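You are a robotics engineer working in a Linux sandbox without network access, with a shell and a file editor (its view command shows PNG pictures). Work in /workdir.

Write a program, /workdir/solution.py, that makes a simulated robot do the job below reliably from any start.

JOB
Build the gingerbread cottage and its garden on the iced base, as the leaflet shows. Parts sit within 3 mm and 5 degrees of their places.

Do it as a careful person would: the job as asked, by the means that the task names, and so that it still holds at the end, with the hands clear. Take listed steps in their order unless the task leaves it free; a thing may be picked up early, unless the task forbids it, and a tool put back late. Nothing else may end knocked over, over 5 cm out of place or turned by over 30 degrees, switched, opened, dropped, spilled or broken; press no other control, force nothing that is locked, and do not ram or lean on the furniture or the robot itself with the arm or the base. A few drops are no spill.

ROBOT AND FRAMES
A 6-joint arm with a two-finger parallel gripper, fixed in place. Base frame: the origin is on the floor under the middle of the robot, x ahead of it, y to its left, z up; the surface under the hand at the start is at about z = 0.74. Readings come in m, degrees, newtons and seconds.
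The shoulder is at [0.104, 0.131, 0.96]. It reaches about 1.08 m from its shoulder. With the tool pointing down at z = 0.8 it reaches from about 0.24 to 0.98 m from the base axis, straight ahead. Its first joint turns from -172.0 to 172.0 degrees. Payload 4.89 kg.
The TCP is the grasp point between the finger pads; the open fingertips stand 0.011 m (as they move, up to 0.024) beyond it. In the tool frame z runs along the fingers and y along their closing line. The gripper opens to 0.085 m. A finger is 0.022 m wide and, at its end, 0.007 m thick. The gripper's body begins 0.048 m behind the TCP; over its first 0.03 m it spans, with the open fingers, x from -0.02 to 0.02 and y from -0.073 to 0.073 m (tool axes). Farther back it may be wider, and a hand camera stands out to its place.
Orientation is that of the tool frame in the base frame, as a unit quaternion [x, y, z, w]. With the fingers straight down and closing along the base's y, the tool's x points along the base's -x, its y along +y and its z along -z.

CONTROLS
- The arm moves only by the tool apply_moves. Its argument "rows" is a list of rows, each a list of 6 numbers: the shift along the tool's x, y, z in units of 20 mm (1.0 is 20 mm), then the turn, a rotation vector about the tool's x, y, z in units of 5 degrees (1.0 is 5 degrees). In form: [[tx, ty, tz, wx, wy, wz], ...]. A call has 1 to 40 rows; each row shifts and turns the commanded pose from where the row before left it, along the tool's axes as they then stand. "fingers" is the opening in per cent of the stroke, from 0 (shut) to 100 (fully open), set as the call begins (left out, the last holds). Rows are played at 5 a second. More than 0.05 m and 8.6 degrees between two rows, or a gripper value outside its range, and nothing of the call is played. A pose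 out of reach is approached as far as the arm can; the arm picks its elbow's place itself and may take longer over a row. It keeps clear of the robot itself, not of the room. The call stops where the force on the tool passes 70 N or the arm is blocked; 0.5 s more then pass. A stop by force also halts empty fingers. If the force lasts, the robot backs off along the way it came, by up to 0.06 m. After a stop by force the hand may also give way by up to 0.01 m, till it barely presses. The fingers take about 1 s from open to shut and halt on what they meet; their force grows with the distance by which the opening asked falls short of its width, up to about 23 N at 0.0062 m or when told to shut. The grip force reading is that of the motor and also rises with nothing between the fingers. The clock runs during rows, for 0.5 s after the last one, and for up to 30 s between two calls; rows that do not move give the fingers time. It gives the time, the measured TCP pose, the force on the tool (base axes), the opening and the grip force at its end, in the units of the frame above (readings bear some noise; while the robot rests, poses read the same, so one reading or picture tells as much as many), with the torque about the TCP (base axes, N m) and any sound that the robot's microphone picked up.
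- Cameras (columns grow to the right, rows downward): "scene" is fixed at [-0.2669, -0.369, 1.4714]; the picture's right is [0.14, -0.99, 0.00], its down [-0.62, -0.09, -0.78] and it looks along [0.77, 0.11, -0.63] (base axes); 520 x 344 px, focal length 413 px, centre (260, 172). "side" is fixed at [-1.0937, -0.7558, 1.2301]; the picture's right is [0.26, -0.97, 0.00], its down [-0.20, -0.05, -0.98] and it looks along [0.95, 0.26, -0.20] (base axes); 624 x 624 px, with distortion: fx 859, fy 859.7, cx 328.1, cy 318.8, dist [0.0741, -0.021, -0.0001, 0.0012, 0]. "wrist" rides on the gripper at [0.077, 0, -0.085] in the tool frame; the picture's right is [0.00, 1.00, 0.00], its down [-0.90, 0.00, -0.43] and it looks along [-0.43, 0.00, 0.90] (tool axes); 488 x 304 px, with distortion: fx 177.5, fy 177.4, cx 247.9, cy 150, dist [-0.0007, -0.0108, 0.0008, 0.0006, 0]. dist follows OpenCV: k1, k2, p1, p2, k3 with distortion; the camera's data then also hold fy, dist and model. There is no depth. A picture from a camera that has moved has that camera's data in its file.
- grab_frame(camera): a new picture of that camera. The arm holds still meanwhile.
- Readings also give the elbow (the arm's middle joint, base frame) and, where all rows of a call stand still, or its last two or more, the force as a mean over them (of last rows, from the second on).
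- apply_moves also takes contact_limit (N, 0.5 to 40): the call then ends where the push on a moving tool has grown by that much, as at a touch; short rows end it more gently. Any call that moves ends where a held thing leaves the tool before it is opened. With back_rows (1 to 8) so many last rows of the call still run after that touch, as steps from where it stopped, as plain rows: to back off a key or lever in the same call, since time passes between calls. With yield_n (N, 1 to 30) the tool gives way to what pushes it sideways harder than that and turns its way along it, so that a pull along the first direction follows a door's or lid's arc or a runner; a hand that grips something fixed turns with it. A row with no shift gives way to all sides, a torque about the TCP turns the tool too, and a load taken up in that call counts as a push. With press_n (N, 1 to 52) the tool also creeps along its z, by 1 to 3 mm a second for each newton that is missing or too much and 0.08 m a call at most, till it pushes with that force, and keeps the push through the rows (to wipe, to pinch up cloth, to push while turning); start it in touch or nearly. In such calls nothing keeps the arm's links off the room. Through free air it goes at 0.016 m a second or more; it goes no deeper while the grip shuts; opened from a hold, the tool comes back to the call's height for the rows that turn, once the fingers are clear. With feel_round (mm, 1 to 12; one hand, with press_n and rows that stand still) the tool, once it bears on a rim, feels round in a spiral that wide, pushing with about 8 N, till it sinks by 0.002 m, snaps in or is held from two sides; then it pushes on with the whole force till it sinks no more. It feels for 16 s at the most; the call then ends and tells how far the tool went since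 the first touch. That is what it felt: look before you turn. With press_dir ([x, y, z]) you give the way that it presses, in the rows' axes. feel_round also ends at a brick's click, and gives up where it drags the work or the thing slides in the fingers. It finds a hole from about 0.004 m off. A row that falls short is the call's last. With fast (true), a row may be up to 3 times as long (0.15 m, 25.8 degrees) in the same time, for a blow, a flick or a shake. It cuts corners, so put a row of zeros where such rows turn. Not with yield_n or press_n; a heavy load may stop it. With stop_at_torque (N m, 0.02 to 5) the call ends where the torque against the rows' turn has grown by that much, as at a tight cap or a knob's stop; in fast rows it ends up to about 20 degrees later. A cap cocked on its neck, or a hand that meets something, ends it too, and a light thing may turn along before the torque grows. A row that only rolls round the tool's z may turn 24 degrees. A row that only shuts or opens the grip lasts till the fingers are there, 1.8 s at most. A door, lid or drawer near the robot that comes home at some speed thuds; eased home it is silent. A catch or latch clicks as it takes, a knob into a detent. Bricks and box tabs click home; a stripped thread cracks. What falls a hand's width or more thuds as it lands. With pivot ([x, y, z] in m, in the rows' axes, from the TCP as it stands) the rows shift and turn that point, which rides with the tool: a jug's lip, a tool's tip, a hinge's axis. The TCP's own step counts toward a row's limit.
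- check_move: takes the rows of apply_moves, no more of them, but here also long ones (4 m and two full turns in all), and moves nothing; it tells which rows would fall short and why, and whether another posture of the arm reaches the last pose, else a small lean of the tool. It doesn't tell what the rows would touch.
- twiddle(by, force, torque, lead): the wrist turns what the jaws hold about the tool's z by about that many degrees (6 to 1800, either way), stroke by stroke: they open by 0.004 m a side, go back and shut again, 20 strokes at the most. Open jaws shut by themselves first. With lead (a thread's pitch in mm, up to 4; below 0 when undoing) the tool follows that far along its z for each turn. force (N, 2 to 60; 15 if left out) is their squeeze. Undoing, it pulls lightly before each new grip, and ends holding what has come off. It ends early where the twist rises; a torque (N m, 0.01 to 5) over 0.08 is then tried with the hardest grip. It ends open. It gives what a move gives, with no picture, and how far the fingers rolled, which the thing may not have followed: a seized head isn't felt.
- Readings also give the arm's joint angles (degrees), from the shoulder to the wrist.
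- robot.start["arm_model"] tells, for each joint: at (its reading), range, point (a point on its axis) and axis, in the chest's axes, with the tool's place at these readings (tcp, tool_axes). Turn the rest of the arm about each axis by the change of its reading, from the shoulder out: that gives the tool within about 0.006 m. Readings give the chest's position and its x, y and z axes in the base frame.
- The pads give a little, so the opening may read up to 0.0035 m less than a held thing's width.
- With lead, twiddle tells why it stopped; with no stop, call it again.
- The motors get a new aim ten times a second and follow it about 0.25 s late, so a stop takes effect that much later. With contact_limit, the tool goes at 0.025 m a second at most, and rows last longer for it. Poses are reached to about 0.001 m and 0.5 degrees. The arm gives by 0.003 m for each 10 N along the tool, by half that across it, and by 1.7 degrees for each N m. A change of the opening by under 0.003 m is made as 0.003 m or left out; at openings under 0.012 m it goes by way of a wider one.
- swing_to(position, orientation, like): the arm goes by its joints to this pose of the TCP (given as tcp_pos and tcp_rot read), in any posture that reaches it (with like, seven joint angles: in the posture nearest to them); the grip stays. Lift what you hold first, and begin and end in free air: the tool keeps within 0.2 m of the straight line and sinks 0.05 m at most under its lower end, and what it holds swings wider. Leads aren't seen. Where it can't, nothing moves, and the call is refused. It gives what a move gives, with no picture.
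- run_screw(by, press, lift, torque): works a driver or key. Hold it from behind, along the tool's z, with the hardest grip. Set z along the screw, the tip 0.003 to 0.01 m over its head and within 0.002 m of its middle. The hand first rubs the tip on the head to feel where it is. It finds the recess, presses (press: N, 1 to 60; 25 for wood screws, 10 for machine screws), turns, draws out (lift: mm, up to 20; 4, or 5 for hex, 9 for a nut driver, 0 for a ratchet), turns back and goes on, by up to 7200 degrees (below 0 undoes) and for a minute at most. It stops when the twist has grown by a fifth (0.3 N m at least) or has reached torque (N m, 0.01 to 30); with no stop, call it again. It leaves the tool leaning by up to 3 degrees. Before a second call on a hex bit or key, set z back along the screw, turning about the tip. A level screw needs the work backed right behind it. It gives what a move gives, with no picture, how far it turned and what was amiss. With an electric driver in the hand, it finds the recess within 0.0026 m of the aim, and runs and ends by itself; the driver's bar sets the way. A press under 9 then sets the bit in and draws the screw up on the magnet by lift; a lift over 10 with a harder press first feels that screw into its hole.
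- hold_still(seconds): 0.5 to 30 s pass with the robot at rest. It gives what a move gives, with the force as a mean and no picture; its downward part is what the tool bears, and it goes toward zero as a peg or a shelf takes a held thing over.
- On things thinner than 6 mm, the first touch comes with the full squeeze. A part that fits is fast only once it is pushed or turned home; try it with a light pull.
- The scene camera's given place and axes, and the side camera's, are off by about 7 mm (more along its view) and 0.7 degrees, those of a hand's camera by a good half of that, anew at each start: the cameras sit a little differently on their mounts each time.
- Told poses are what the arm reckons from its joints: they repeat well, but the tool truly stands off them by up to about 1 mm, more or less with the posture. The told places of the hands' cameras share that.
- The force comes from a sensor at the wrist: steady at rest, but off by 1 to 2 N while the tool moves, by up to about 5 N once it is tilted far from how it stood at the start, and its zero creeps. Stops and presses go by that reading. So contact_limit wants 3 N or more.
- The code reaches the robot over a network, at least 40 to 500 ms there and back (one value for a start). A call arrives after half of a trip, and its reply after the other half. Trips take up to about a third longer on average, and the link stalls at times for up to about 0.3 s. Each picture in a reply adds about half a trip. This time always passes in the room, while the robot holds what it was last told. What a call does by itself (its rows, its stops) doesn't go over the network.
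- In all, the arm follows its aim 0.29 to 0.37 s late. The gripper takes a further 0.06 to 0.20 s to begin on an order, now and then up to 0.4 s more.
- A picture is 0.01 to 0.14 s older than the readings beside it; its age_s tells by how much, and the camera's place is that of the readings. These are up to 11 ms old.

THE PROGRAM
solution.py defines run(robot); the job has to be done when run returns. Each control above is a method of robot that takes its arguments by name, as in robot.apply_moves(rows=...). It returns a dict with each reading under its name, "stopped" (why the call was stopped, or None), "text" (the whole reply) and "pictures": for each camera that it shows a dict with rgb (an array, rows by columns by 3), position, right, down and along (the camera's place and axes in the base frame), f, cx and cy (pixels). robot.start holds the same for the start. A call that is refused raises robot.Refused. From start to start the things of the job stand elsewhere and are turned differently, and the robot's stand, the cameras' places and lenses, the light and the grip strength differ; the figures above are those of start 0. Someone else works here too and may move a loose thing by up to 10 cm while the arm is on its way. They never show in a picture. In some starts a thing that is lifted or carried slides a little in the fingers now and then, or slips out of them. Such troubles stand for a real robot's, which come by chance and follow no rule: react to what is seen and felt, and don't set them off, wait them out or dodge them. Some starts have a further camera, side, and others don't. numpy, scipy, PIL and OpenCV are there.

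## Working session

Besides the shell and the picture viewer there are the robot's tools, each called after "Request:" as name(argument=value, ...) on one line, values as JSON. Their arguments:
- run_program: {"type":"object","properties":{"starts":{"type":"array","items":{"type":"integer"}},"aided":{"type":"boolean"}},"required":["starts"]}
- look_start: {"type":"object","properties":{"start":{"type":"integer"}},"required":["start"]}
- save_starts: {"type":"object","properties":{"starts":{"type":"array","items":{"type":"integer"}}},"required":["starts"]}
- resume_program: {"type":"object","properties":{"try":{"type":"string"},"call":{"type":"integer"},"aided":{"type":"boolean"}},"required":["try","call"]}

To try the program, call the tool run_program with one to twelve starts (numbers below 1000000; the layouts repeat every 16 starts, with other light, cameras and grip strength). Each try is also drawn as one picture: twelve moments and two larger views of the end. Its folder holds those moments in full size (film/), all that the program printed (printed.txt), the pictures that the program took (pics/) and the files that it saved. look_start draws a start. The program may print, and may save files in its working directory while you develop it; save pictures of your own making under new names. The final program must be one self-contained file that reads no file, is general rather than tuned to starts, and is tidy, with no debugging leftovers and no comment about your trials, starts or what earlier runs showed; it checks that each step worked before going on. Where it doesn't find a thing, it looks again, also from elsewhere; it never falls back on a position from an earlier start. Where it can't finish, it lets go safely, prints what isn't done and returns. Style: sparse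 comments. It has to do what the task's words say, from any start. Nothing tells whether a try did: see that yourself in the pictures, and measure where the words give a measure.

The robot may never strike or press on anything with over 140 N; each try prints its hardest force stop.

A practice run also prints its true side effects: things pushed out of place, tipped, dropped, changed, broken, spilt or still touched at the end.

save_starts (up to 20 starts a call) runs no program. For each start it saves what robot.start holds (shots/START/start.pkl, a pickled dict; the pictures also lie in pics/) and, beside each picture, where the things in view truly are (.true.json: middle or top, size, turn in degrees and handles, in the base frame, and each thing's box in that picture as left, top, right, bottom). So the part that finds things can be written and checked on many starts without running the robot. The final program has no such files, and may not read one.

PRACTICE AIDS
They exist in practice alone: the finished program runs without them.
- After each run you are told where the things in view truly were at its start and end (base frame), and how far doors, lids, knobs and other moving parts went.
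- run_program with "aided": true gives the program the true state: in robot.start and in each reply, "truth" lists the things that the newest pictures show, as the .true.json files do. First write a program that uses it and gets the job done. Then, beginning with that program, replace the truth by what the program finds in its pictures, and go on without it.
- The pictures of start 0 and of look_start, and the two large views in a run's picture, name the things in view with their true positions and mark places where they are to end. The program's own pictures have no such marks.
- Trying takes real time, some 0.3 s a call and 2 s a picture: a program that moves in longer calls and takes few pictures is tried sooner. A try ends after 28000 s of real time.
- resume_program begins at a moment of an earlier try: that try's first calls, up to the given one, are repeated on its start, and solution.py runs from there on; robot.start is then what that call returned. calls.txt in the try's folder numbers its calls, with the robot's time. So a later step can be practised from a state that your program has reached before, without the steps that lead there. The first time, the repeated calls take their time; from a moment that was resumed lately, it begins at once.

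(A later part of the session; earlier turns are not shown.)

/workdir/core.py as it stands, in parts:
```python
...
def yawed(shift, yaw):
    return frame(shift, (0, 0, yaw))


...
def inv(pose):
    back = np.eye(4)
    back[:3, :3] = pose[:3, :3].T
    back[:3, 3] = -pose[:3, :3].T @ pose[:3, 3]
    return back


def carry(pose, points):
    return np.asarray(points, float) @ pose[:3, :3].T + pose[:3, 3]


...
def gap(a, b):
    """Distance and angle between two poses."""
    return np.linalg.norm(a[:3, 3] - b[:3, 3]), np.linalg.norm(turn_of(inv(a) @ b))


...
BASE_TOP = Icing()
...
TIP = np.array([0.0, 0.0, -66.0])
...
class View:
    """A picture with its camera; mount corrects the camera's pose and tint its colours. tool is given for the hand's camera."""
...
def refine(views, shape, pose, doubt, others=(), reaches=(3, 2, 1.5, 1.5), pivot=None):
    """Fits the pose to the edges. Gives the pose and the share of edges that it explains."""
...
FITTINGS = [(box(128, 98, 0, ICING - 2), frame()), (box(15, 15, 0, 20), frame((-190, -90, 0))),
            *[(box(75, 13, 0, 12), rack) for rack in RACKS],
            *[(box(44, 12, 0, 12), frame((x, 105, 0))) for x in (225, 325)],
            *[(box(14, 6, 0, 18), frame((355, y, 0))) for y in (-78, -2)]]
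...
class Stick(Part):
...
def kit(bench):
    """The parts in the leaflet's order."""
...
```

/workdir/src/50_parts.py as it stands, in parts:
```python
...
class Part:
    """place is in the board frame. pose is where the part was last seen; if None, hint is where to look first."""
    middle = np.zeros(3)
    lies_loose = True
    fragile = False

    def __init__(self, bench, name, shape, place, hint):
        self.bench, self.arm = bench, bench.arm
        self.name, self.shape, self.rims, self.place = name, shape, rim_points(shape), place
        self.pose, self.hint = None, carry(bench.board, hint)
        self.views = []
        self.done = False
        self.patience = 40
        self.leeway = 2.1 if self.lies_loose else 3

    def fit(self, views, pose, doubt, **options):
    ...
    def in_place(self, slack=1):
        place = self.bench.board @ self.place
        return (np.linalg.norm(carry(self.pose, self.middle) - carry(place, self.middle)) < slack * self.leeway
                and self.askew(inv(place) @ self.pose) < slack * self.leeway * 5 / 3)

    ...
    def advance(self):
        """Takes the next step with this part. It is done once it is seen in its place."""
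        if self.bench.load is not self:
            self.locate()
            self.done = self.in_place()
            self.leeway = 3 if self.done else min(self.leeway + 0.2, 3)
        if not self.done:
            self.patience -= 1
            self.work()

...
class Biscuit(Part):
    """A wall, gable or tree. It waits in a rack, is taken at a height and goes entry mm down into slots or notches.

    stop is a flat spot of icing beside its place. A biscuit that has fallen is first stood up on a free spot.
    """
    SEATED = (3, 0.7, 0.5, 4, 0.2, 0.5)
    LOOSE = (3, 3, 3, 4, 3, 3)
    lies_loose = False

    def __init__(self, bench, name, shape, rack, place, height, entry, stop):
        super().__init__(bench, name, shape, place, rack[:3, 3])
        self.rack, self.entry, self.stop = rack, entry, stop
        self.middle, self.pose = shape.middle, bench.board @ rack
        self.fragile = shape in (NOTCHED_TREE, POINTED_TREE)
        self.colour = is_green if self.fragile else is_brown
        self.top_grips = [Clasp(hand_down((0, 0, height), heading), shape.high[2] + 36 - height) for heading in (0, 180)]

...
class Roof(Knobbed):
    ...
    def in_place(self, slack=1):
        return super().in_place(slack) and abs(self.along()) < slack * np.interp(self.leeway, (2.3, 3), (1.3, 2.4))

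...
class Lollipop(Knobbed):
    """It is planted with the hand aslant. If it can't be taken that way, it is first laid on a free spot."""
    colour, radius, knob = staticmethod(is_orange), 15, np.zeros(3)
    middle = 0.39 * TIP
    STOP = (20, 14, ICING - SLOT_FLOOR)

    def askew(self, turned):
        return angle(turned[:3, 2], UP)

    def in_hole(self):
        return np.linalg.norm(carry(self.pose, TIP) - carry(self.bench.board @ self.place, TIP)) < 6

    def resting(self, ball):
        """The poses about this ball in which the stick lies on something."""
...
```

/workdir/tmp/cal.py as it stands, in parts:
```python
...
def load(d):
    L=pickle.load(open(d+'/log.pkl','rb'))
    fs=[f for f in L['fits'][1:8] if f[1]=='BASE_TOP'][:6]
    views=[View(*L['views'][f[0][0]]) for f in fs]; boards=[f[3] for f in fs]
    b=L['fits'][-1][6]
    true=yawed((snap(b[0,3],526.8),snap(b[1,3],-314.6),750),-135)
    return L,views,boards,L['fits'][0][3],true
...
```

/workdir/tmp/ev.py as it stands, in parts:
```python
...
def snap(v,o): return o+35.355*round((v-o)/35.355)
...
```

```bash
cd /workdir && python3 tmp/ev.py 056; for d in runs/056_*; do echo "## $d"; grep -E "mount|!!|^[a-z ]+: |Stopped|built" $d/printed.txt | cut -c1-200; done; grep -A30 "== put lollipop" runs/056_start78/printed.txt | tail -50 | cut -c1-200
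```

```text
056_start212 door 1.2 loll 0.8/0 notc 0.4 poin 0.6 roofL 0.7 roofR 0.3 stic 2.0 wallL 0.2 wallR 0.8 wind 1.5
056_start64 door 0.4 loll 0.6/0 notc 1.1 poin 0.1 roofL 0.6 roofR 0.3 stic 0.7 wallL 0.8 wallR 0.4 wind 1.2
056_start68 door 0.6 loll 0.8/0 notc 1.1 poin 0.4 roofL 0.6 roofR 0.7 stic 1.1 wallL 1.0 wallR 0.8 wind 0.5
056_start69 door 1.4 loll 0.5/0 notc 0.3 poin 0.3 roofL 1.4 roofR 0.8 stic 1.1 wallL 0.9 wallR 0.4 wind 0.8
056_start70 door 0.8 loll 0.7/0 notc 0.7 poin 0.3 roofL 1.1 roofR 0.8 stic 1.8 wallL 0.8 wallR 1.2 wind 1.2
056_start72 door 1.0 loll 1.6/2 notc 1.2 poin 1.2 roofL 0.6 roofR 0.9 stic 1.1 wallL 0.9 wallR 0.6 wind 0.5
056_start73 door 1.2 loll 0.4/1 notc 0.4 poin 0.4 roofL 0.7 roofR 0.6 stic 1.2 wallL 0.8 wallR 0.8 wind 0.9
056_start78 door 1.4 loll 3.5/4 notc 0.8 poin 0.8 roofL 1.8 roofR 0.6 stic 1.1 wallL 0.5 wallR 0.9 wind 1.8
door [-0.2  0.1  0. ] [0.7 0.8 0. ]
loll [-0.4  0.4 -0.3] [0.7 1.1 0. ]
notc [-0.5 -0.1  0. ] [0.4 0.5 0. ]
poin [-0.1 -0.1  0. ] [0.3 0.5 0. ]
roofL [-0.4  0.4 -0. ] [0.8 0.4 0. ]
roofR [-0.   0.1 -0. ] [0.5 0.5 0. ]
stic [-0.4 -0.3 -0.5] [0.8 0.8 0. ]
wallL [ 0.  -0.2  0. ] [0.5 0.5 0. ]
wallR [-0.2  0.2  0. ] [0.5 0.5 0. ]
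wind [-0.5  0.6  0. ] [0.7 0.5 0. ]
## runs/056_start212
  mount [-2.2, -1.4, -1.1] [0.3, 0.2, -0.1] board [597.4, -314.2, 749.9] [-0.0, -0.0, -135.0] tint [1.   1.   0.97]
The cottage and its garden are built.
## runs/056_start64
  mount [3.3, -0.8, -3.7] [-0.1, -0.1, -0.2] board [526.8, -314.6, 750.1] [-0.0, -0.0, -135.1] tint [1.02 1.   0.98]
The cottage and its garden are built.
## runs/056_start68
  mount [3.2, -2.8, 3.7] [0.2, 0.1, -0.2] board [597.2, -314.4, 749.2] [-0.0, -0.0, -135.0] tint [0.96 1.   1.02]
The cottage and its garden are built.
## runs/056_start69
  mount [1.0, 3.6, -6.2] [0.0, 0.2, -0.2] board [562.3, -420.9, 750.6] [-0.0, -0.0, -134.9] tint [1.02 1.   0.97]
The cottage and its garden are built.
## runs/056_start70
  mount [2.9, -1.0, 3.5] [-0.0, 0.1, -0.2] board [527.2, -385.2, 748.8] [-0.0, -0.0, -134.9] tint [1.04 1.   0.95]
The cottage and its garden are built.
## runs/056_start72
  mount [5.3, 0.0, 2.0] [0.0, -0.3, -0.1] board [492.6, -419.9, 749.3] [-0.0, -0.0, -135.1] tint [1.01 1.   0.98]
The cottage and its garden are built.
## runs/056_start73
  mount [-2.8, 4.9, -6.6] [0.2, -0.3, -0.3] board [561.7, -350.1, 748.8] [-0.0, -0.0, -134.9] tint [1.01 1.   1.02]
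  !! t=576.7 ['stopped in row 7: the held thing left the tool; the commanded pose is now the measured one']
lollipop: it slipped out of the fingers
lollipop: it did not go into its hole
The cottage and its garden are built.
## runs/056_start78
  mount [-2.6, -0.5, 4.7] [-0.3, 0.4, 0.0] board [562.7, -420.7, 749.0] [-0.0, -0.0, -134.7] tint [1.01 1.   0.99]
  !! t=115.5 ['stopped in row 4: the held thing left the tool; the commanded pose is now the measured one']
right wall: it slipped out of the fingers
  !! t=356.4 ['stopped in row 6: the held thing left the tool; the commanded pose is now the measured one']
left roof: it slipped out of the fingers
  !! t=486.1 ['stopped in row 5: the held thing left the tool; the commanded pose is now the measured one']
candy stick: it slipped out of the fingers
  !! t=694.1 ['heard: thud', 'stopped in row 11: the held thing left the tool; the commanded pose is now the measured one']
lollipop: it slipped out of the fingers
The cottage and its garden are built.
== put lollipop t=682 cpu 31 call 356
== put_aside lollipop t=682 cpu 31 call 356
  !! t=694.1 ['heard: thud', 'stopped in row 11: the held thing left the tool; the commanded pose is now the measured one']
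lollipop: it slipped out of the fingers
  feel left 0.00 [ 0.3  0.2 -0.2]  [ 0.   0.3 -0.4] w 42.3 g 0.1
  feel left 0.00 [0.4 0.2 0.5]  [ 0.   0.3 -0.7] w 42.3 g 0.0
== confirm left roof t=701 cpu 31 call 361
  fit#78 ROOF v[87] 0.65 by [-0.1, 0.2, 0.0] [0.0, -0.0, -0.1] at [-59.5, 5.8, 106.5] [-68.8, -0.1, 166.2]
  fit#79 BASE_TOP v[87] 1.00 by [-0.0, 0.4, -0.0] [0.0, 0.0, 0.0] at [-0.0, 0.4, -0.0] [0.0, 0.0, 0.0]
== confirm right roof t=705 cpu 32 call 363
  fit#80 ROOF v[88] 0.79 by [-0.1, -0.4, -0.0] [0.0, 0.0, 0.2] at [-2.0, 5.6, 107.9] [0.1, 45.0, 0.2]
  fit#81 BASE_TOP v[88] 0.94 by [0.3, 0.3, -0.1] [0.0, 0.0, -0.0] at [0.3, 0.3, -0.1] [0.0, 0.0, -0.0]
== confirm candy stick t=710 cpu 32 call 365
  fit#82 STICK v[89] 0.85 by [0.2, 0.6, -0.1] [0.0, 0.0, 0.2] at [-31.3, 5.2, 142.8] [0.2, -0.0, 0.3]
== hunt lollipop t=714 cpu 32 call 367
  fit#83 BALL v[92, 93] 0.86 by [-0.1, 0.4, 0.2] [0.0, 0.0, 0.0] at [174.8, -109.1, 15.4] [0.0, 0.0, 134.7]
  fit#84 LOLLIPOP v[92, 93] 0.80 by [-0.1, 0.0, -0.1] [-1.2, 1.5, 0.0] at [174.8, -109.2, 15.5] [-59.4, 57.1, 77.1]
== fetch lollipop t=727 cpu 33 call 376
  grip Grip w 28.5 [-11.5, 2.1, 10.7] [8.5, 139.7, -6.9] tilt 36
  fit#85 BALL v[94] 1.00 by [-0.2, -0.2, 0.0] [-0.0, 0.0, -0.0] at [175.1, -109.2, 15.7] [-59.4, 57.1, 77.1]
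  feel left 0.00 [-0.2 -0.2  0.1]  [ 0.5  0.3 -0.5] w 43.2 g 0.1
  grasped w 28.8 g 6.3 held [-1.9, 0.0, 15.5] [-8.7, -139.8, 6.7]
== put lollipop t=741 cpu 34 call 383
  feel left 9.04 [-6.3 -1.2 -6.4] stop [-0.9  0.   0.1] w 28.8 g 6.5
  T v95 true-est [-0.4 -0.2 -0.3] tilt 1
  fit#86 BASE_TOP v[95] 0.93 by [-0.1, -0.5, 0.1] [0.0, 0.0, 0.0] at [-0.1, -0.5, 0.1] [0.0, 0.0, 0.0]
  feel left 3.58 [-2.1 -0.3 -2.9] stop [ 0.1 -0.2 -0.1] w 28.8 g 5.8
== confirm lollipop t=762 cpu 35 call 392
  fit#87 LOLLIPOP v[96, 97] 0.79 by [1.0, 0.5, 0.7] [-0.5, 1.0, -0.0] at [93.4, 46.7, 73.5] [4.5, 10.0, 0.1]
== straighten lollipop t=768 cpu 35 call 396
  fit#88 BASE_TOP v[98] 0.97 by [0.2, -0.5, -0.2] [0.0, 0.0, 0.0] at [0.2, -0.5, -0.2] [0.0, 0.0, 0.0]
  feel left 0.00 [-0.3 -1.  -0.5]  [0.  0.5 0. ] w 15.6 g 0.1
== confirm lollipop t=785 cpu 35 call 403
  fit#89 LOLLIPOP v[99, 100] 0.85 by [1.1, 1.0, 0.7] [-0.5, 1.0, 0.0] at [80.8, 55.4, 74.6] [-2.5, -1.0, -0.0]
== confirm left roof t=790 cpu 36 call 407
  fit#90 ROOF v[101] 0.76 by [-0.2, -0.1, 0.0] [-0.0, -0.0, 0.2] at [-59.4, 6.1, 106.6] [68.8, -0.1, -166.2]
  fit#91 BASE_TOP v[101] 1.00 by [-0.2, 0.7, -0.1] [0.0, 0.0, 0.0] at [-0.2, 0.7, -0.1] [0.0, 0.0, 0.0]
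== confirm right roof t=806 cpu 36 call 409
  fit#92 ROOF v[102] 0.86 by [-0.1, 0.3, -0.1] [-0.0, 0.0, 0.2] at [-2.0, 5.3, 107.9] [0.0, 45.0, 0.2]
  fit#93 BASE_TOP v[102] 0.93 by [0.3, 0.1, -0.3] [0.0, 0.0, -0.0] at [0.3, 0.1, -0.3] [0.0, 0.0, -0.0]
== confirm candy stick t=810 cpu 36 call 411
  fit#94 STICK v[103] 0.91 by [0.5, 0.3, -0.3] [-0.0, -0.0, -0.3] at [-30.9, 5.5, 142.5] [0.2, -0.0, 0.0]
== confirm lollipop t=814 cpu 37 call 413
  fit#95 LOLLIPOP v[104, 105] 0.79 by [0.8, 0.2, 1.1] [-0.0, 0.4, -0.0] at [80.4, 55.7, 74.9] [-3.0, -1.6, -0.0]
The cottage and its garden are built.
                                                                                                                                                                                                        
END t=824 cpu 37 views 106 not done: []
```

```bash
cd /workdir && cat > tmp/lo.py <<'EOF'
import sys,glob,pickle,numpy as np
sys.path.insert(0,'/workdir'); sys.path.insert(0,'/workdir/tmp')
import core
from core import *
from ev import snap
from multiprocessing import Pool
np.set_printoptions(linewidth=200,suppress=True,precision=1)
def parts(b):
    class B: pass
    B.board=b; B.arm=None
    return kit(B)
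def one(d):
    L=pickle.load(open(d+'/log.pkl','rb')); out=[]
    b=L['fits'][-1][6]
    true=yawed((snap(b[0,3],526.8),snap(b[1,3],-314.6),750),-135)
    P=parts(b)
    for f in L['fits']:
        if f[1] not in('LOLLIPOP','STICK'): continue
        part=P[9] if f[1]=='LOLLIPOP' else P[6]
        if gap(f[3],b@part.place)[0]>15 or L['held'][f[0][-1]]: continue
        ts=[t for t in L['truth'][f[0][-1]] if ('lolli' if f[1]=='LOLLIPOP' else 'stick') in t['name']]
        if not ts: continue
        tr=carry(inv(true),np.array(ts[0]['centre'])*1000)
        views=[View(*L['views'][i]) for i in f[0]]
        scr=[(s,b@p) for s,p in FITTINGS]+[(p.shape,b@p.place) for p in P[:(9 if f[1]=='LOLLIPOP' else 6)]]
        bs=[refine([v],BASE_TOP,b,(1,1,0.5,0,0,0.2),scr) for v in views]
        est=carry(inv(b)@f[3],part.middle)
        for v,(bb,sh) in zip(views,bs): v.pose=b@inv(bb)@v.pose
        p2=refine(views,part.shape,f[3],(2,2,1,3,3,0) if f[1]=='LOLLIPOP' else Stick.DOUBT,scr)[0]
        est2=carry(inv(b)@p2,part.middle)
        out.append((d,f[1],tr-carry(part.place,part.middle),est-tr,est2-tr,[round(s,2) for _,s in bs],ts[0]['tilt']))
    return out
if __name__=='__main__':
    R=sum(Pool(6).map(one,sorted(glob.glob('runs/05[02456]_start*'))),[])
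    for k in ('LOLLIPOP','STICK'):
        r=[x for x in R if x[1]==k]
        for j in (3,4):
            e=np.array([x[j] for x in r]); print(k,len(r),np.round(e.mean(0),2).tolist(),np.round(e.std(0),2).tolist(),abs(e).max(0))
    for x in R:
        if x[1]=='LOLLIPOP': print(x[0][5:],x[2],x[3],x[4],x[5],x[6])
EOF
python3 tmp/lo.py | head -150
```

```text
multiprocessing.pool.RemoteTraceback: 
"""
Traceback (most recent call last):
  File "/workdir/tmp/lo.py", line 14, in one
    b=L['fits'][-1][6]
      ~~~~~~~~~^^^^
IndexError: list index out of range
"""

The above exception was the direct cause of the following exception:

Traceback (most recent call last):
  File "/workdir/tmp/lo.py", line 34, in <module>
    R=sum(Pool(6).map(one,sorted(glob.glob('runs/05[02456]_start*'))),[])
          ~~~~~~~~~~~^^^^^^^^^^^^^^^^^^^^^^^^^^^^^^^^^^^^^^^^^^^^^^^^
IndexError: list index out of range
```

```bash
cd /workdir && sed -i "s/    b=L\['fits'\]\[-1\]\[6\]/    if len(L['fits'])<20 or not L['truth'][-1]: return []\n    b=L['fits'][-1][6]/" tmp/lo.py && python3 tmp/lo.py | head -150
```

```text
LOLLIPOP 102 [0.03, -0.02, 0.7] [0.42, 0.46, 0.4] [1.  1.3 1.6]
LOLLIPOP 102 [0.11, -0.04, 0.85] [0.4, 0.4, 0.32] [1.2 0.9 1.3]
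STICK 77 [0.02, 0.45, 0.23] [0.45, 0.44, 0.53] [1.  1.4 1.8]
STICK 77 [0.24, 0.49, 0.03] [0.47, 0.43, 0.54] [1.4 1.5 1.6]
052_start64 [ 5.1  1.5 -0.3] [0.4 0.9 0.6] [1.2 0.5 1. ] [0.87, 0.96] 9
052_start64 [ 5.1  5.7 -0.3] [-0.   0.3  0.1] [0.2 0.4 0.3] [0.9, 0.91] 13
052_start64 [-0.5  0.  -0.3] [-0.2 -0.1  1.1] [ 0.  -0.2  1.1] [0.91, 0.97] 0
052_start64 [-0.5  0.  -0.3] [ 0.  -0.1  1.1] [ 0.6 -0.6  1.1] [0.91, 0.98] 0
052_start66 [ 7.   4.3 -0.3] [ 0.3 -0.6  0.4] [-0.  -0.3  0.5] [0.9, 0.97] 13
052_start66 [-5.   6.4 -0.3] [-0.5 -0.7 -0. ] [-0.6 -0.4  0.2] [0.93, 0.98] 14
052_start66 [ 1.4 -1.4 -0.3] [0.1 0.2 0.5] [0.2 0.3 0.9] [0.92, 0.94] 1
052_start66 [ 1.4 -1.4 -0.3] [-0.1 -0.2  0.5] [-0.1 -0.2  0.9] [0.92, 0.98] 1
052_start67 [-0.   0.  -0.3] [-0.5  0.4  0.9] [ 0.3 -0.3  0.7] [0.86, 0.86] 0
052_start67 [-0.   0.  -0.3] [-0.8  0.4  0.6] [ 0.2 -0.3  0.5] [0.85, 0.86] 0
052_start71 [ 0.9 -0.9 -0.3] [-0.8  0.3  0.9] [-0.5  0.5  1. ] [0.9, 0.89] 0
052_start71 [ 0.9 -0.9 -0.3] [-0.2  0.   0.8] [-0.   0.2  1. ] [0.9, 0.89] 0
052_start73 [-3.4  5.2 -0.3] [-0.2  0.3  0.4] [-0.   0.8  0.7] [0.9, 0.9] 11
052_start73 [ 0.9 -0.5 -0.3] [ 0.1 -0.8  0.9] [-0.1 -0.4  1.1] [0.95, 0.98] 0
052_start73 [ 0.9 -0.5 -0.3] [-0.3 -0.7  0.7] [-0.3 -0.4  0.8] [0.96, 0.99] 0
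052_start78 [-0.3 -0.3 -0.3] [ 0.1 -0.5  1.2] [-0.1 -0.5  1.3] [0.82, 0.89] 0
052_start78 [-0.3 -0.3 -0.3] [ 0.1 -0.5  1. ] [-0.1 -0.4  1.3] [0.86, 0.87] 0
052_start79 [-0.3  0.7 -0.3] [ 0.7 -0.5  1.2] [ 0.7 -0.7  1.3] [0.88, 0.85] 0
052_start79 [-0.3  0.7 -0.3] [ 0.7 -0.3  1.2] [ 0.6 -0.7  1.2] [0.88, 0.86] 0
054_start212 [-5.7  5.2 -0.3] [0.2 0.2 0.4] [0.3 0.2 0.4] [0.91, 0.88] 13
054_start212 [ 0.7 -1.2 -0.3] [ 0.7 -0.5  0.9] [ 0.3 -0.5  1.2] [0.94, 0.93] 2
054_start212 [ 0.7 -1.2 -0.3] [ 0.5 -0.5  1. ] [ 0.3 -0.5  1.2] [0.94, 0.98] 2
054_start233 [-5.5 -6.8 -0.3] [-0.7  0.2 -0. ] [-0.6  0.4  0.2] [0.89, 0.84] 14
054_start233 [ 0.2  0.2 -0.3] [0.5 0.  0.9] [0.6 0.1 1. ] [0.96, 0.96] 0
054_start233 [ 0.2  0.2 -0.3] [0.7 0.2 1. ] [0.6 0.2 1. ] [0.9, 0.96] 0
054_start64 [-5.5 -3.5 -0.3] [ 0.1 -0.3  0.6] [-0.  -0.2  1. ] [0.87, 0.85] 10
054_start64 [-5.5  5.  -0.3] [ 0.  -0.   0.3] [-0.   0.2  0.4] [0.93, 0.97] 13
054_start64 [ 0.2 -0.7 -0.3] [ 0.1 -0.1  0.8] [0.  0.  1.1] [0.91, 0.94] 0
054_start64 [ 0.2 -0.7 -0.3] [ 0.4 -0.2  0.8] [ 0.6 -0.2  1.1] [0.92, 0.98] 0
054_start65 [-6.3 -3.3 -0.3] [-0.3  0.   0.2] [-0.3  0.   0.8] [0.87, 0.84] 11
054_start65 [ 0.8 -0.5 -0.3] [-0.1 -0.4  0.9] [-0.1 -0.4  1.1] [0.89, 0.95] 0
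054_start65 [ 0.8 -0.5 -0.3] [-0.2 -0.4  1. ] [-0.1 -0.4  1.1] [0.91, 0.97] 0
054_start67 [ 5.6 -2.8 -0.3] [0.3 0.6 1.1] [0.4 0.4 0.7] [0.9, 0.94] 10
054_start67 [-0.   0.  -0.3] [-0.7  0.3  1.1] [-0.4 -0.   1.2] [0.94, 0.93] 0
054_start67 [-0.   0.  -0.3] [-0.4  0.4  1.3] [-0.4 -0.   1.3] [0.93, 0.98] 0
054_start68 [-3.6  5.9 -0.3] [-0.7  0.7  0.6] [0.2 0.3 0.7] [0.86, 0.88] 11
054_start68 [ 1.4 -0.5 -0.3] [-0.4  1.   1. ] [0.5 0.3 1.2] [0.86, 0.98] 2
054_start68 [ 1.4 -0.5 -0.3] [-0.1  1.3  1. ] [0.7 0.5 1.1] [0.91, 0.95] 2
054_start69 [ 0.4 -1.  -0.3] [ 0.3 -0.   0.9] [0.1 0.2 0.9] [0.88, 0.88] 0
054_start69 [ 0.4 -1.  -0.3] [ 0.5 -0.1  0.6] [-0.1 -0.2  0.8] [0.87, 0.9] 0
054_start70 [ 6.  -3.3 -0.3] [ 1.  -0.8 -0. ] [ 0.8 -0.6  0.4] [0.91, 0.97] 12
054_start70 [ 2.5  5.9 -0.3] [-0.   0.6  0.2] [0.1 0.7 0.3] [0.94, 0.99] 12
054_start70 [-0.3 -1.2 -0.3] [ 0.1 -0.8  0.8] [-0.1 -0.6  1. ] [0.93, 0.92] 2
054_start70 [-0.3 -1.2 -0.3] [ 0.  -0.7  0.7] [-0.2 -0.7  0.9] [0.91, 0.93] 2
054_start72 [ 6.2  4.5 -0.3] [ 0.5 -0.7  0.3] [ 0.5 -0.5  0.4] [0.91, 0.95] 12
054_start72 [-0.8  0.2 -0.3] [ 0.3 -0.3  0.9] [ 0.6 -0.6  1. ] [0.91, 0.94] 1
054_start72 [-0.8  0.2 -0.3] [ 0.8 -0.3  1.2] [ 0.6 -0.6  1.1] [0.93, 0.94] 1
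054_start74 [-6.2  1.9 -0.3] [-0.5 -0.6  0.3] [-0.4 -0.5  0.5] [0.83, 0.84] 11
054_start74 [-6.2  4.7 -0.3] [-0.1  0.6  0.2] [-0.2  0.6  0.4] [0.92, 0.97] 14
054_start74 [ 4.4  6.8 -0.3] [ 0.4 -0.4  0.2] [ 0.4 -0.4  0.3] [0.92, 0.99] 13
054_start74 [-0.5 -1.  -0.3] [-0.1  0.6  0.8] [0.1 0.2 1. ] [0.95, 0.95] 0
054_start74 [-0.5 -1.  -0.3] [0.  0.5 0.8] [0.1 0.3 1. ] [0.94, 0.98] 0
054_start76 [ 0.6 -0.7 -0.3] [-0.9  0.5  1.6] [-0.3  0.1  1.2] [0.88, 0.85] 0
054_start76 [ 0.6 -0.7 -0.3] [-0.8  0.5  1.4] [-0.3  0.1  1.1] [0.88, 0.84] 0
055_start65 [-0.6 -1.9 -0.3] [ 0.1 -0.   0.9] [ 0.4 -0.   1.2] [0.9, 0.88] 2
055_start65 [-0.6 -1.9 -0.3] [0.  0.5 0.7] [0.2 0.7 1.1] [0.9, 0.86] 2
055_start67 [ 0.7 -0.7 -0.3] [-0.1  0.3  1.2] [0.2 0.2 1. ] [0.89, 0.89] 0
055_start67 [ 0.7 -0.7 -0.3] [0.2 0.1 1.5] [0.2 0.1 1. ] [0.86, 0.89] 0
055_start68 [ 2.1  5.9 -0.3] [-0.4  0.2  0.5] [0.1 0.2 0.6] [0.88, 0.9] 10
055_start68 [ 5.6  5.2 -0.3] [0.1 0.9 0.1] [0.2 0.9 0.2] [0.9, 0.96] 13
055_start68 [-0.  -0.5 -0.3] [-0.5  0.2  0.6] [-0.2  0.1  1. ] [0.92, 0.93] 0
055_start68 [-0.  -0.5 -0.3] [-0.2  0.4  1. ] [-0.1  0.   1.1] [0.91, 0.93] 0
055_start70 [ 6.   5.2 -0.3] [-0.1 -0.3  0.5] [-0.1 -0.   0.3] [0.91, 0.96] 13
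055_start70 [-1.8 -1.2 -0.3] [0.4 0.1 1.1] [0.3 0.2 1.2] [0.94, 0.92] 2
055_start70 [-1.8 -1.2 -0.3] [0.1 0.3 0.9] [0.2 0.2 1.1] [0.93, 0.95] 2
055_start72 [-6.5  0.2 -0.3] [ 0.1 -0.5  0.8] [ 0.1 -0.4  1. ] [0.91, 0.82] 10
055_start72 [-6.5  5.9 -0.3] [0.  0.1 0.3] [-0.1 -0.   0.3] [0.92, 0.95] 15
055_start72 [ 0.6 -1.2 -0.3] [0.2 0.1 1. ] [0.3 0.1 1. ] [0.91, 0.94] 0
055_start72 [ 0.6 -1.2 -0.3] [-0.   0.3  0.7] [0.2 0.3 0.9] [0.91, 0.95] 0
055_start74 [-4.1 -5.9 -0.3] [-0.5  0.4  0.3] [-0.5  0.3  0.5] [0.92, 0.86] 12
055_start74 [ 1.6  1.2 -0.3] [ 0.4 -0.3  0.7] [ 0.5 -0.2  0.9] [0.96, 0.97] 2
055_start74 [ 1.6  1.2 -0.3] [ 0.6 -0.   0.8] [ 0.5 -0.3  0.9] [0.95, 0.98] 2
055_start75 [ 0.2  0.2 -0.3] [-0.1  0.3  0.6] [-0.3  0.4  0.6] [0.84, 0.84] 0
055_start75 [ 0.2  0.2 -0.3] [0.  0.1 1. ] [-0.3  0.5  0.9] [0.81, 0.87] 0
055_start76 [-5.8 -5.6 -0.3] [-0.1 -0.4  0.2] [ 0.  -0.3  0.2] [0.89, 0.83] 13
055_start76 [ 0.6  0.8 -0.3] [-0.9 -0.1  1.1] [-0.8  0.2  1.2] [0.95, 0.99] 1
055_start76 [ 0.6  0.8 -0.3] [-0.9 -0.3  1. ] [-0.7 -0.1  1.1] [0.93, 0.98] 1
056_start212 [-5.7  5.2 -0.3] [0.3 0.2 0.3] [0.1 0.3 0.2] [0.88, 0.87] 13
056_start212 [-5.7  5.2 -0.3] [0.4 0.4 0.1] [0.5 0.5 0.2] [0.9, 0.96] 13
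056_start212 [-1.5 -6.1 -0.3] [0.2 0.1 0.1] [0.2 0.3 0.6] [0.98, 0.91] 10
056_start212 [-1.5 -6.1 -0.3] [-0.2  0.7  0.1] [-0.2  0.6  0.3] [0.94, 0.94] 10
056_start212 [ 0.7  0.2 -0.3] [0.4 0.3 0.9] [0.  0.2 1.1] [0.96, 0.96] 0
056_start212 [ 0.7  0.2 -0.3] [-0.3  0.4  0.8] [-0.4  0.5  1. ] [0.89, 0.94] 0
056_start64 [ 3.7  5.7 -0.3] [ 0.8  0.5 -0.3] [0.9 0.2 0.4] [0.92, 0.95] 12
056_start64 [-0.5  0.  -0.3] [ 0.7 -0.4  0.3] [ 0.6 -0.6  0.9] [0.9, 0.91] 0
056_start64 [-0.5  0.  -0.3] [ 0.6 -0.2  0.4] [ 0.9 -0.4  0.9] [0.92, 0.94] 0
056_start68 [ 5.6 -6.1 -0.3] [-0.3  0.2 -0.3] [0.3 0.3 0.1] [0.93, 0.99] 13
056_start68 [-0.7  0.2 -0.3] [-0.2  0.4  0.4] [0.4 0.4 0.8] [0.89, 0.95] 0
056_start68 [-0.7  0.2 -0.3] [0.6 0.4 0.4] [0.8 0.2 0.7] [0.94, 0.9] 0
056_start69 [ 5.3 -1.7 -0.3] [ 0.3 -0.6  0.4] [ 0.2 -0.6  0.7] [0.93, 0.98] 9
056_start69 [ 1.1  5.4 -0.3] [-0.2 -0.2  0.3] [-0.3 -0.   0.5] [0.94, 0.95] 9
056_start69 [-0.3 -0.3 -0.3] [ 0.3 -0.7  1.1] [ 0.  -0.7  1.2] [0.9, 0.94] 0
056_start69 [-0.3 -0.3 -0.3] [ 0.2 -0.6  0.7] [-0.1 -0.7  0.9] [0.94, 0.96] 0
056_start70 [ 0.4 -0.5 -0.3] [ 0.1 -0.3  1.2] [ 0.  -0.2  1.1] [0.89, 0.87] 0
056_start70 [ 0.4 -0.5 -0.3] [ 0.3 -0.3  1. ] [0.3 0.  1. ] [0.9, 0.89] 0
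056_start72 [-1.5 -0.5 -0.3] [0.6 0.2 1. ] [ 0.9 -0.   1.1] [0.89, 0.89] 2
056_start72 [-1.5 -0.5 -0.3] [ 0.1 -0.1  0.9] [ 0.5 -0.4  1.1] [0.9, 0.88] 2
056_start73 [ 0.2  0.2 -0.3] [-0.6 -0.5  1. ] [-0.7 -0.3  1.1] [0.9, 0.94] 1
056_start73 [ 0.2  0.2 -0.3] [-0.4 -0.2  1.2] [-0.6 -0.3  1. ] [0.89, 0.93] 1
056_start78 [ 6.7 -3.1 -0.3] [ 0.2 -0.2  0.2] [ 0.1 -0.3  0.8] [0.91, 0.98] 12
056_start78 [-1.   3.3 -0.3] [ 0.2 -1.1  0.9] [ 0.1 -0.5  1. ] [0.9, 0.98] 4
056_start78 [-1.   3.3 -0.3] [ 0.2 -0.9  1.2] [ 0.5 -0.7  1.3] [0.94, 0.96] 4
```

```bash
cd /workdir && python3 - <<'EOF'
p='src/50_parts.py'
s=open(p).read()
def rep(a,b):
    global s
    assert s.count(a)==1,a
    s=s.replace(a,b)
rep('''    middle = np.zeros(3)
    lies_loose = True
    fragile = False
''','''    middle = np.zeros(3)
    leeway = 2.3
    lies_loose = True
    fragile = False
''')
rep('''        self.leeway = 2.1 if self.lies_loose else 3
''','')
rep('''        """Takes the next step with this part. It is done once it is seen in its place."""''',
'''        """Takes the next step with this part. It is done once it is seen in its place.

        The leeway starts well within the job's tolerance and grows toward it with each near miss.
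        """''')
rep('''            self.leeway = 3 if self.done else min(self.leeway + 0.2, 3)
''','''            if self.in_place(2):
                self.leeway = min(self.leeway + (0.6 if self.done else 0.15), 3)
''')
rep('''    LOOSE = (3, 3, 3, 4, 3, 3)
''','''    LOOSE = (3, 3, 3, 4, 3, 3)
    leeway = 3
''')
rep('''    middle = 0.39 * TIP
''','''    middle = 0.39 * TIP
    leeway = 1.7
''')
open(p,'w').write(s)
EOF
./build.sh; grep -n leeway src/*.py
```

```text
src/50_parts.py:8:    leeway = 2.3
src/50_parts.py:28:        return (np.linalg.norm(carry(self.pose, self.middle) - carry(place, self.middle)) < slack * self.leeway
src/50_parts.py:29:                and self.askew(inv(place) @ self.pose) < slack * self.leeway * 5 / 3)
src/50_parts.py:62:        The leeway starts well within the job's tolerance and grows toward it with each near miss.
src/50_parts.py:68:                self.leeway = min(self.leeway + (0.6 if self.done else 0.15), 3)
src/50_parts.py:115:    leeway = 3
src/50_parts.py:394:        return super().in_place(slack) and abs(self.along()) < slack * np.interp(self.leeway, (2.3, 3), (1.3, 2.4))
src/50_parts.py:532:    leeway = 1.7
```

Request:
run_program(starts=[78,65,74,70,66,71,77,79,233,249], aided=true)

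```text
start 78: the program ran to its end; ended at 660 s after 323 calls; force stops 0; side effects: none; picture: runs/057_start78/film.png
truly, at the start (base frame, m): gingerbread wall middle [0.704, -0.138, 0.783], turned -135.0 degrees; gingerbread wall middle [0.753, -0.187, 0.783], turned -135.0 degrees; door gable middle [0.803, -0.237, 0.809], turned -135.0 degrees; window gable middle [0.852, -0.286, 0.809], turned -135.0 degrees; gingerbread roof middle [0.329, -0.527, 0.763], turned -45.0 degrees; gingerbread roof middle [0.4, -0.608, 0.763], turned -50.0 degrees; striped candy stick middle [0.283, -0.643, 0.77], turned -135.0 degrees; notched tree biscuit middle [0.477, -0.654, 0.791], turned -135.0 degrees; pointed tree biscuit middle [0.407, -0.725, 0.802], turned -135.0 degrees; orange lollipop middle [0.729, -0.474, 0.754], turned 112.0 degrees
truly, at the end (base frame, m): gingerbread wall middle [0.617, -0.373, 0.791], turned 135.0 degrees; gingerbread wall middle [0.558, -0.433, 0.791], turned 135.0 degrees; door gable middle [0.559, -0.375, 0.827], turned -134.0 degrees; window gable middle [0.616, -0.431, 0.827], turned -135.0 degrees; gingerbread roof middle [0.614, -0.376, 0.867], turned 45.0 degrees; gingerbread roof middle [0.561, -0.429, 0.867], turned -135.0 degrees; striped candy stick middle [0.587, -0.402, 0.892], turned -135.0 degrees; notched tree biscuit middle [0.483, -0.451, 0.799], turned -135.0 degrees; pointed tree biscuit middle [0.483, -0.451, 0.81], turned 135.0 degrees; orange lollipop middle [0.542, -0.515, 0.798], turned -153.0 degrees; iced cottage base middle [0.562, -0.421, 0.759], turned -135.0 degrees; grey biscuit board middle [0.562, -0.421, 0.755], turned -135.0 degrees
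                                                                                                                                                                                                                                                                                                                                                                                                                                                                                                                                                                                                                                                                                                                                                                                                                                                                                                                                                                                                                                                                                                                                                                                                                                                                                                                                                                                                                                                                                                                                                                                                                                                                                                                                                                                                                                                                                                                                                                                                                                                                                                                                                                                                                                                                                                                                                                                                                                                                                                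                                                            
END t=660 cpu 26 views 78 not done: []

start 65: the program ran to its end; ended at 662 s after 327 calls; force stops 0; side effects: none; picture: runs/057_start65/film.png
truly, at the start (base frame, m): gingerbread wall middle [0.597, -0.173, 0.783], turned -135.0 degrees; gingerbread wall middle [0.647, -0.223, 0.783], turned -135.0 degrees; door gable middle [0.696, -0.272, 0.809], turned -135.0 degrees; window gable middle [0.746, -0.322, 0.809], turned -135.0 degrees; gingerbread roof middle [0.188, -0.533, 0.763], turned -26.0 degrees; gingerbread roof middle [0.312, -0.649, 0.763], turned 127.0 degrees; striped candy stick middle [0.177, -0.679, 0.77], turned -135.0 degrees; notched tree biscuit middle [0.371, -0.69, 0.791], turned -135.0 degrees; pointed tree biscuit middle [0.3, -0.76, 0.802], turned -135.0 degrees; orange lollipop middle [0.6, -0.504, 0.76], turned -40.0 degrees
truly, at the end (base frame, m): gingerbread wall middle [0.511, -0.409, 0.791], turned 135.0 degrees; gingerbread wall middle [0.452, -0.468, 0.791], turned 135.0 degrees; door gable middle [0.454, -0.41, 0.827], turned -135.0 degrees; window gable middle [0.51, -0.466, 0.827], turned -135.0 degrees; gingerbread roof middle [0.508, -0.411, 0.867], turned 45.0 degrees; gingerbread roof middle [0.455, -0.464, 0.867], turned 45.0 degrees; striped candy stick middle [0.481, -0.438, 0.892], turned -135.0 degrees; notched tree biscuit middle [0.376, -0.487, 0.799], turned -135.0 degrees; pointed tree biscuit middle [0.376, -0.486, 0.81], turned 135.0 degrees; orange lollipop middle [0.435, -0.551, 0.798], turned 118.0 degrees; iced cottage base middle [0.456, -0.456, 0.759], turned -135.0 degrees; grey biscuit board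 middle [0.456, -0.456, 0.755], turned -135.0 degrees
                                                                                                                                                                                                                                                                                                                                                                                                                                                                                                                                                                                                                                                                                                                                                                                                                                                                                                                                                                                                                                                                                                                                                                                                                                                                                                                                                                                                                                                                                                                                                                                                                                                                                                                                                                                                                                                                                                                                                                                                                                                                                                                                                                                                                                                                                                                                                                                                                                          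                                                                                                                  
END t=662 cpu 24 views 91 not done: []

start 74: the program ran to its end; ended at 672 s after 280 calls; force stops 0; side effects: none; picture: runs/057_start74/film.png
truly, at the start (base frame, m): gingerbread wall middle [0.739, -0.103, 0.783], turned -135.0 degrees; gingerbread wall middle [0.788, -0.152, 0.783], turned -135.0 degrees; door gable middle [0.838, -0.202, 0.809], turned -135.0 degrees; window gable middle [0.887, -0.251, 0.809], turned -135.0 degrees; gingerbread roof middle [0.364, -0.491, 0.763], turned -45.0 degrees; gingerbread roof middle [0.435, -0.562, 0.763], turned -45.0 degrees; striped candy stick middle [0.318, -0.608, 0.77], turned -135.0 degrees; notched tree biscuit middle [0.513, -0.619, 0.791], turned -135.0 degrees; pointed tree biscuit middle [0.442, -0.689, 0.802], turned -135.0 degrees; orange lollipop middle [0.746, -0.023, 0.754], turned -172.0 degrees
truly, at the end (base frame, m): gingerbread wall middle [0.652, -0.338, 0.791], turned 135.0 degrees; gingerbread wall middle [0.592, -0.398, 0.791], turned 135.0 degrees; door gable middle [0.594, -0.339, 0.827], turned -135.0 degrees; window gable middle [0.651, -0.396, 0.827], turned -135.0 degrees; gingerbread roof middle [0.649, -0.341, 0.867], turned 45.0 degrees; gingerbread roof middle [0.596, -0.394, 0.867], turned -135.0 degrees; striped candy stick middle [0.622, -0.367, 0.892], turned -135.0 degrees; notched tree biscuit middle [0.517, -0.415, 0.799], turned -135.0 degrees; pointed tree biscuit middle [0.517, -0.415, 0.81], turned 135.0 degrees; orange lollipop middle [0.576, -0.48, 0.798], turned 76.0 degrees; iced cottage base middle [0.597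, -0.385, 0.759], turned -135.0 degrees; grey biscuit board middle [0.597, -0.385, 0.755], turned -135.0 degrees
                                                                                                                                                                                                                                                                                                                                                                                                                                                                                                                                                                                                                                                                                                                                                                                                                                                                                                                                                                                                                                                                                                                                                                                                                                                                                                                                                                                                                                                                                                                                                                                                                                                                                                                                                                                                                                                                                                                                                                                                                                                                                                                                                                                                                                                                                                                                                                               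                                                                                                                                                                             
END t=672 cpu 27 views 70 not done: []

start 70: the program ran to its end; ended at 835 s after 380 calls; force stops 0; side effects: none; picture: runs/057_start70/film.png
truly, at the start (base frame, m): gingerbread wall middle [0.668, -0.103, 0.783], turned -135.0 degrees; gingerbread wall middle [0.718, -0.152, 0.783], turned -135.0 degrees; door gable middle [0.767, -0.202, 0.809], turned -135.0 degrees; window gable middle [0.817, -0.251, 0.809], turned -135.0 degrees; gingerbread roof middle [0.279, -0.473, 0.763], turned 107.0 degrees; gingerbread roof middle [0.188, -0.631, 0.763], turned -134.0 degrees; striped candy stick middle [0.247, -0.608, 0.77], turned -135.0 degrees; notched tree biscuit middle [0.442, -0.619, 0.791], turned -135.0 degrees; pointed tree biscuit middle [0.371, -0.689, 0.802], turned -135.0 degrees; orange lollipop middle [0.687, -0.418, 0.758], turned -102.0 degrees; iced cottage base middle [0.527, -0.385, 0.759], turned -135.0 degrees; grey biscuit board middle [0.527, -0.385, 0.755], turned -135.0 degrees
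truly, at the end (base frame, m): gingerbread wall middle [0.582, -0.338, 0.791], turned 135.0 degrees; gingerbread wall middle [0.522, -0.397, 0.791], turned 135.0 degrees; door gable middle [0.524, -0.339, 0.827], turned -135.0 degrees; window gable middle [0.581, -0.396, 0.827], turned -135.0 degrees; gingerbread roof middle [0.579, -0.34, 0.867], turned -135.0 degrees; gingerbread roof middle [0.526, -0.394, 0.867], turned 45.0 degrees; striped candy stick middle [0.552, -0.367, 0.892], turned -135.0 degrees; notched tree biscuit middle [0.447, -0.416, 0.799], turned -135.0 degrees; pointed tree biscuit middle [0.447, -0.416, 0.81], turned 135.0 degrees; orange lollipop middle [0.505, -0.48, 0.798], turned 134.0 degrees; iced cottage base middle [0.527, -0.385, 0.759], turned -135.0 degrees; grey biscuit board middle [0.527, -0.385, 0.755], turned -135.0 degrees
                                                                                                                                                                                                                                                                                                                                                                                                                                                                                                                                                                                                                                                                                                                                                                                                                                                                                                                                                                                                                                                                                                                                                                                                                                                                                                                                                                                                                                                                                                                                                                                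                                                                                                                                                                                                                                                                                                                                                                                                                                                                                                                                                                                                                                                                                                                                                                                                                                                                                                                                                                            
END t=835 cpu 36 views 95 not done: []

start 66: the program ran to its end; ended at 610 s after 300 calls; force stops 0; side effects: none; picture: runs/057_start66/film.png
truly, at the start (base frame, m): gingerbread wall middle [0.704, 0.004, 0.783], turned -135.0 degrees; gingerbread wall middle [0.753, -0.046, 0.783], turned -135.0 degrees; door gable middle [0.803, -0.095, 0.809], turned -135.0 degrees; window gable middle [0.852, -0.145, 0.809], turned -135.0 degrees; gingerbread roof middle [0.288, -0.342, 0.763], turned -34.0 degrees; gingerbread roof middle [0.4, -0.456, 0.763], turned -45.0 degrees; striped candy stick middle [0.283, -0.502, 0.77], turned -135.0 degrees; notched tree biscuit middle [0.477, -0.513, 0.791], turned -135.0 degrees; pointed tree biscuit middle [0.407, -0.583, 0.802], turned -135.0 degrees; orange lollipop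 middle [0.505, -0.14, 0.754], turned -142.0 degrees
truly, at the end (base frame, m): gingerbread wall middle [0.617, -0.232, 0.791], turned 135.0 degrees; gingerbread wall middle [0.558, -0.291, 0.791], turned 135.0 degrees; door gable middle [0.56, -0.233, 0.827], turned -135.0 degrees; window gable middle [0.617, -0.29, 0.827], turned -135.0 degrees; gingerbread roof middle [0.614, -0.234, 0.867], turned 45.0 degrees; gingerbread roof middle [0.561, -0.288, 0.867], turned -135.0 degrees; striped candy stick middle [0.588, -0.261, 0.892], turned -135.0 degrees; notched tree biscuit middle [0.483, -0.31, 0.799], turned -135.0 degrees; pointed tree biscuit middle [0.482, -0.309, 0.81], turned 135.0 degrees; orange lollipop middle [0.54, -0.374, 0.798], turned 120.0 degrees; iced cottage base middle [0.562, -0.279, 0.759], turned -135.0 degrees; grey biscuit board middle [0.562, -0.279, 0.755], turned -135.0 degrees; cottage leaflet middle [0.979, -0.349, 0.873], turned -130.0 degrees
                                                                                                                                                                                                                                                                                                                                                                                                                                                                                                                                                                                                                                                                                                                                                                                                                                                                                                                                                                                                                                                                                                                                                                                                                                                                                                                                                                                                                                                       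                                                                                                                                                                                                                                                                                                                                                                                                                                                                                                                                                                                                                                                                                                                                                                                                                                                                                                                                                                                                                                                                                                     
END t=610 cpu 26 views 74 not done: []

start 71: the program ran to its end; ended at 711 s after 326 calls; force stops 0; side effects: none; picture: runs/057_start71/film.png
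truly, at the start (base frame, m): gingerbread wall middle [0.633, 0.004, 0.783], turned -135.0 degrees; gingerbread wall middle [0.682, -0.046, 0.783], turned -135.0 degrees; door gable middle [0.732, -0.095, 0.809], turned -135.0 degrees; window gable middle [0.781, -0.145, 0.809], turned -135.0 degrees; gingerbread roof middle [0.258, -0.385, 0.763], turned -45.0 degrees; gingerbread roof middle [0.329, -0.456, 0.763], turned -45.0 degrees; striped candy stick middle [0.212, -0.502, 0.77], turned -135.0 degrees; notched tree biscuit middle [0.407, -0.513, 0.791], turned -135.0 degrees; pointed tree biscuit middle [0.336, -0.583, 0.802], turned -135.0 degrees; orange lollipop middle [0.739, -0.249, 0.756], turned -112.0 degrees; iced cottage base middle [0.491, -0.279, 0.759], turned -135.0 degrees; grey biscuit board middle [0.491, -0.279, 0.755], turned -135.0 degrees; cottage leaflet middle [0.865, -0.395, 0.873], turned -147.0 degrees
truly, at the end (base frame, m): gingerbread wall middle [0.546, -0.232, 0.791], turned 135.0 degrees; gingerbread wall middle [0.487, -0.291, 0.791], turned 135.0 degrees; door gable middle [0.489, -0.233, 0.827], turned -135.0 degrees; window gable middle [0.545, -0.289, 0.827], turned -135.0 degrees; gingerbread roof middle [0.543, -0.234, 0.867], turned 45.0 degrees; gingerbread roof middle [0.49, -0.287, 0.867], turned -135.0 degrees; striped candy stick middle [0.516, -0.26, 0.892], turned -135.0 degrees; notched tree biscuit middle [0.412, -0.31, 0.799], turned -135.0 degrees; pointed tree biscuit middle [0.411, -0.31, 0.81], turned 135.0 degrees; orange lollipop middle [0.469, -0.374, 0.798], turned 101.0 degrees; iced cottage base middle [0.491, -0.279, 0.759], turned -135.0 degrees; grey biscuit board middle [0.491, -0.279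, 0.755], turned -135.0 degrees; cottage leaflet middle [0.865, -0.395, 0.873], turned -147.0 degrees
                                                                                                                                                                                                                                                                                                                                                                                                                                                                                                                                                                                                                                                                                                                                                                                                                                                                                                                                                                                                                                                                                                                                                                                                                                                                                                                                                                                                                                                                                                                                                                                                                                                                                                                                                                                                                                                                                                                                                                                                                                                                                                                                                                                                                                                                                                                                                                                          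                                                                                                                                                                  
END t=711 cpu 26 views 78 not done: []

start 77: the program ran to its end; ended at 831 s after 386 calls; force stops 0; side effects: none; picture: runs/057_start77/film.png
truly, at the start (base frame, m): gingerbread wall middle [0.598, -0.032, 0.783], turned -135.0 degrees; gingerbread wall middle [0.647, -0.081, 0.783], turned -135.0 degrees; door gable middle [0.697, -0.131, 0.809], turned -135.0 degrees; window gable middle [0.746, -0.18, 0.809], turned -135.0 degrees; gingerbread roof middle [0.223, -0.421, 0.763], turned -45.0 degrees; gingerbread roof middle [0.293, -0.491, 0.763], turned -45.0 degrees; striped candy stick middle [0.177, -0.537, 0.77], turned -135.0 degrees; notched tree biscuit middle [0.371, -0.548, 0.791], turned -135.0 degrees; pointed tree biscuit middle [0.301, -0.619, 0.802], turned -135.0 degrees; orange lollipop middle [0.365, -0.187, 0.756], turned 2.0 degrees; iced cottage base middle [0.456, -0.315, 0.759], turned -135.0 degrees; grey biscuit board middle [0.456, -0.315, 0.755], turned -135.0 degrees
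truly, at the end (base frame, m): gingerbread wall middle [0.511, -0.268, 0.791], turned 135.0 degrees; gingerbread wall middle [0.452, -0.327, 0.791], turned 135.0 degrees; door gable middle [0.454, -0.269, 0.827], turned -135.0 degrees; window gable middle [0.511, -0.326, 0.827], turned 45.0 degrees; gingerbread roof middle [0.508, -0.27, 0.867], turned 45.0 degrees; gingerbread roof middle [0.455, -0.323, 0.867], turned -135.0 degrees; striped candy stick middle [0.482, -0.296, 0.892], turned -135.0 degrees; notched tree biscuit middle [0.376, -0.345, 0.799], turned -135.0 degrees; pointed tree biscuit middle [0.376, -0.345, 0.81], turned 135.0 degrees; orange lollipop middle [0.433, -0.41, 0.798], turned 150.0 degrees; iced cottage base middle [0.456, -0.315, 0.759], turned -135.0 degrees; grey biscuit board middle [0.456, -0.315, 0.755], turned -135.0 degrees
                                                                                                                                                                                                                                                                                                                                                                                                                                                                                                                                                                                                                                                                                                                                                                                                                                                                                                                                                                                                                                                                                                                                                                                                                                                                                                                                                                                                                                                                                                                                                                                  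                                                                                                                                                                                                                                                                                                                                                                                                                                                                                                                                                                                                                                                                                                                                                                                                                                                                                                                                                                          
END t=830 cpu 34 views 96 not done: []

start 79: the program ran to its end; ended at 744 s after 330 calls; force stops 0; side effects: none; picture: runs/057_start79/film.png
truly, at the start (base frame, m): gingerbread wall middle [0.739, -0.173, 0.783], turned -135.0 degrees; gingerbread wall middle [0.788, -0.223, 0.783], turned -135.0 degrees; door gable middle [0.838, -0.272, 0.809], turned -135.0 degrees; window gable middle [0.887, -0.322, 0.809], turned -135.0 degrees; gingerbread roof middle [0.364, -0.562, 0.763], turned -45.0 degrees; gingerbread roof middle [0.435, -0.633, 0.763], turned -45.0 degrees; striped candy stick middle [0.318, -0.679, 0.77], turned -135.0 degrees; notched tree biscuit middle [0.513, -0.689, 0.791], turned -135.0 degrees; pointed tree biscuit middle [0.442, -0.76, 0.802], turned -135.0 degrees; orange lollipop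 middle [0.866, -0.165, 0.76], turned 62.0 degrees
truly, at the end (base frame, m): gingerbread wall middle [0.652, -0.409, 0.791], turned 135.0 degrees; gingerbread wall middle [0.593, -0.469, 0.791], turned 135.0 degrees; door gable middle [0.594, -0.41, 0.827], turned -135.0 degrees; window gable middle [0.651, -0.467, 0.827], turned -135.0 degrees; gingerbread roof middle [0.649, -0.412, 0.867], turned 45.0 degrees; gingerbread roof middle [0.595, -0.465, 0.867], turned -135.0 degrees; striped candy stick middle [0.622, -0.438, 0.892], turned -135.0 degrees; notched tree biscuit middle [0.518, -0.486, 0.799], turned -135.0 degrees; pointed tree biscuit middle [0.518, -0.487, 0.81], turned 135.0 degrees; orange lollipop middle [0.576, -0.552, 0.798], turned 104.0 degrees; iced cottage base middle [0.597, -0.456, 0.759], turned -135.0 degrees; grey biscuit board middle [0.597, -0.456, 0.755], turned -135.0 degrees
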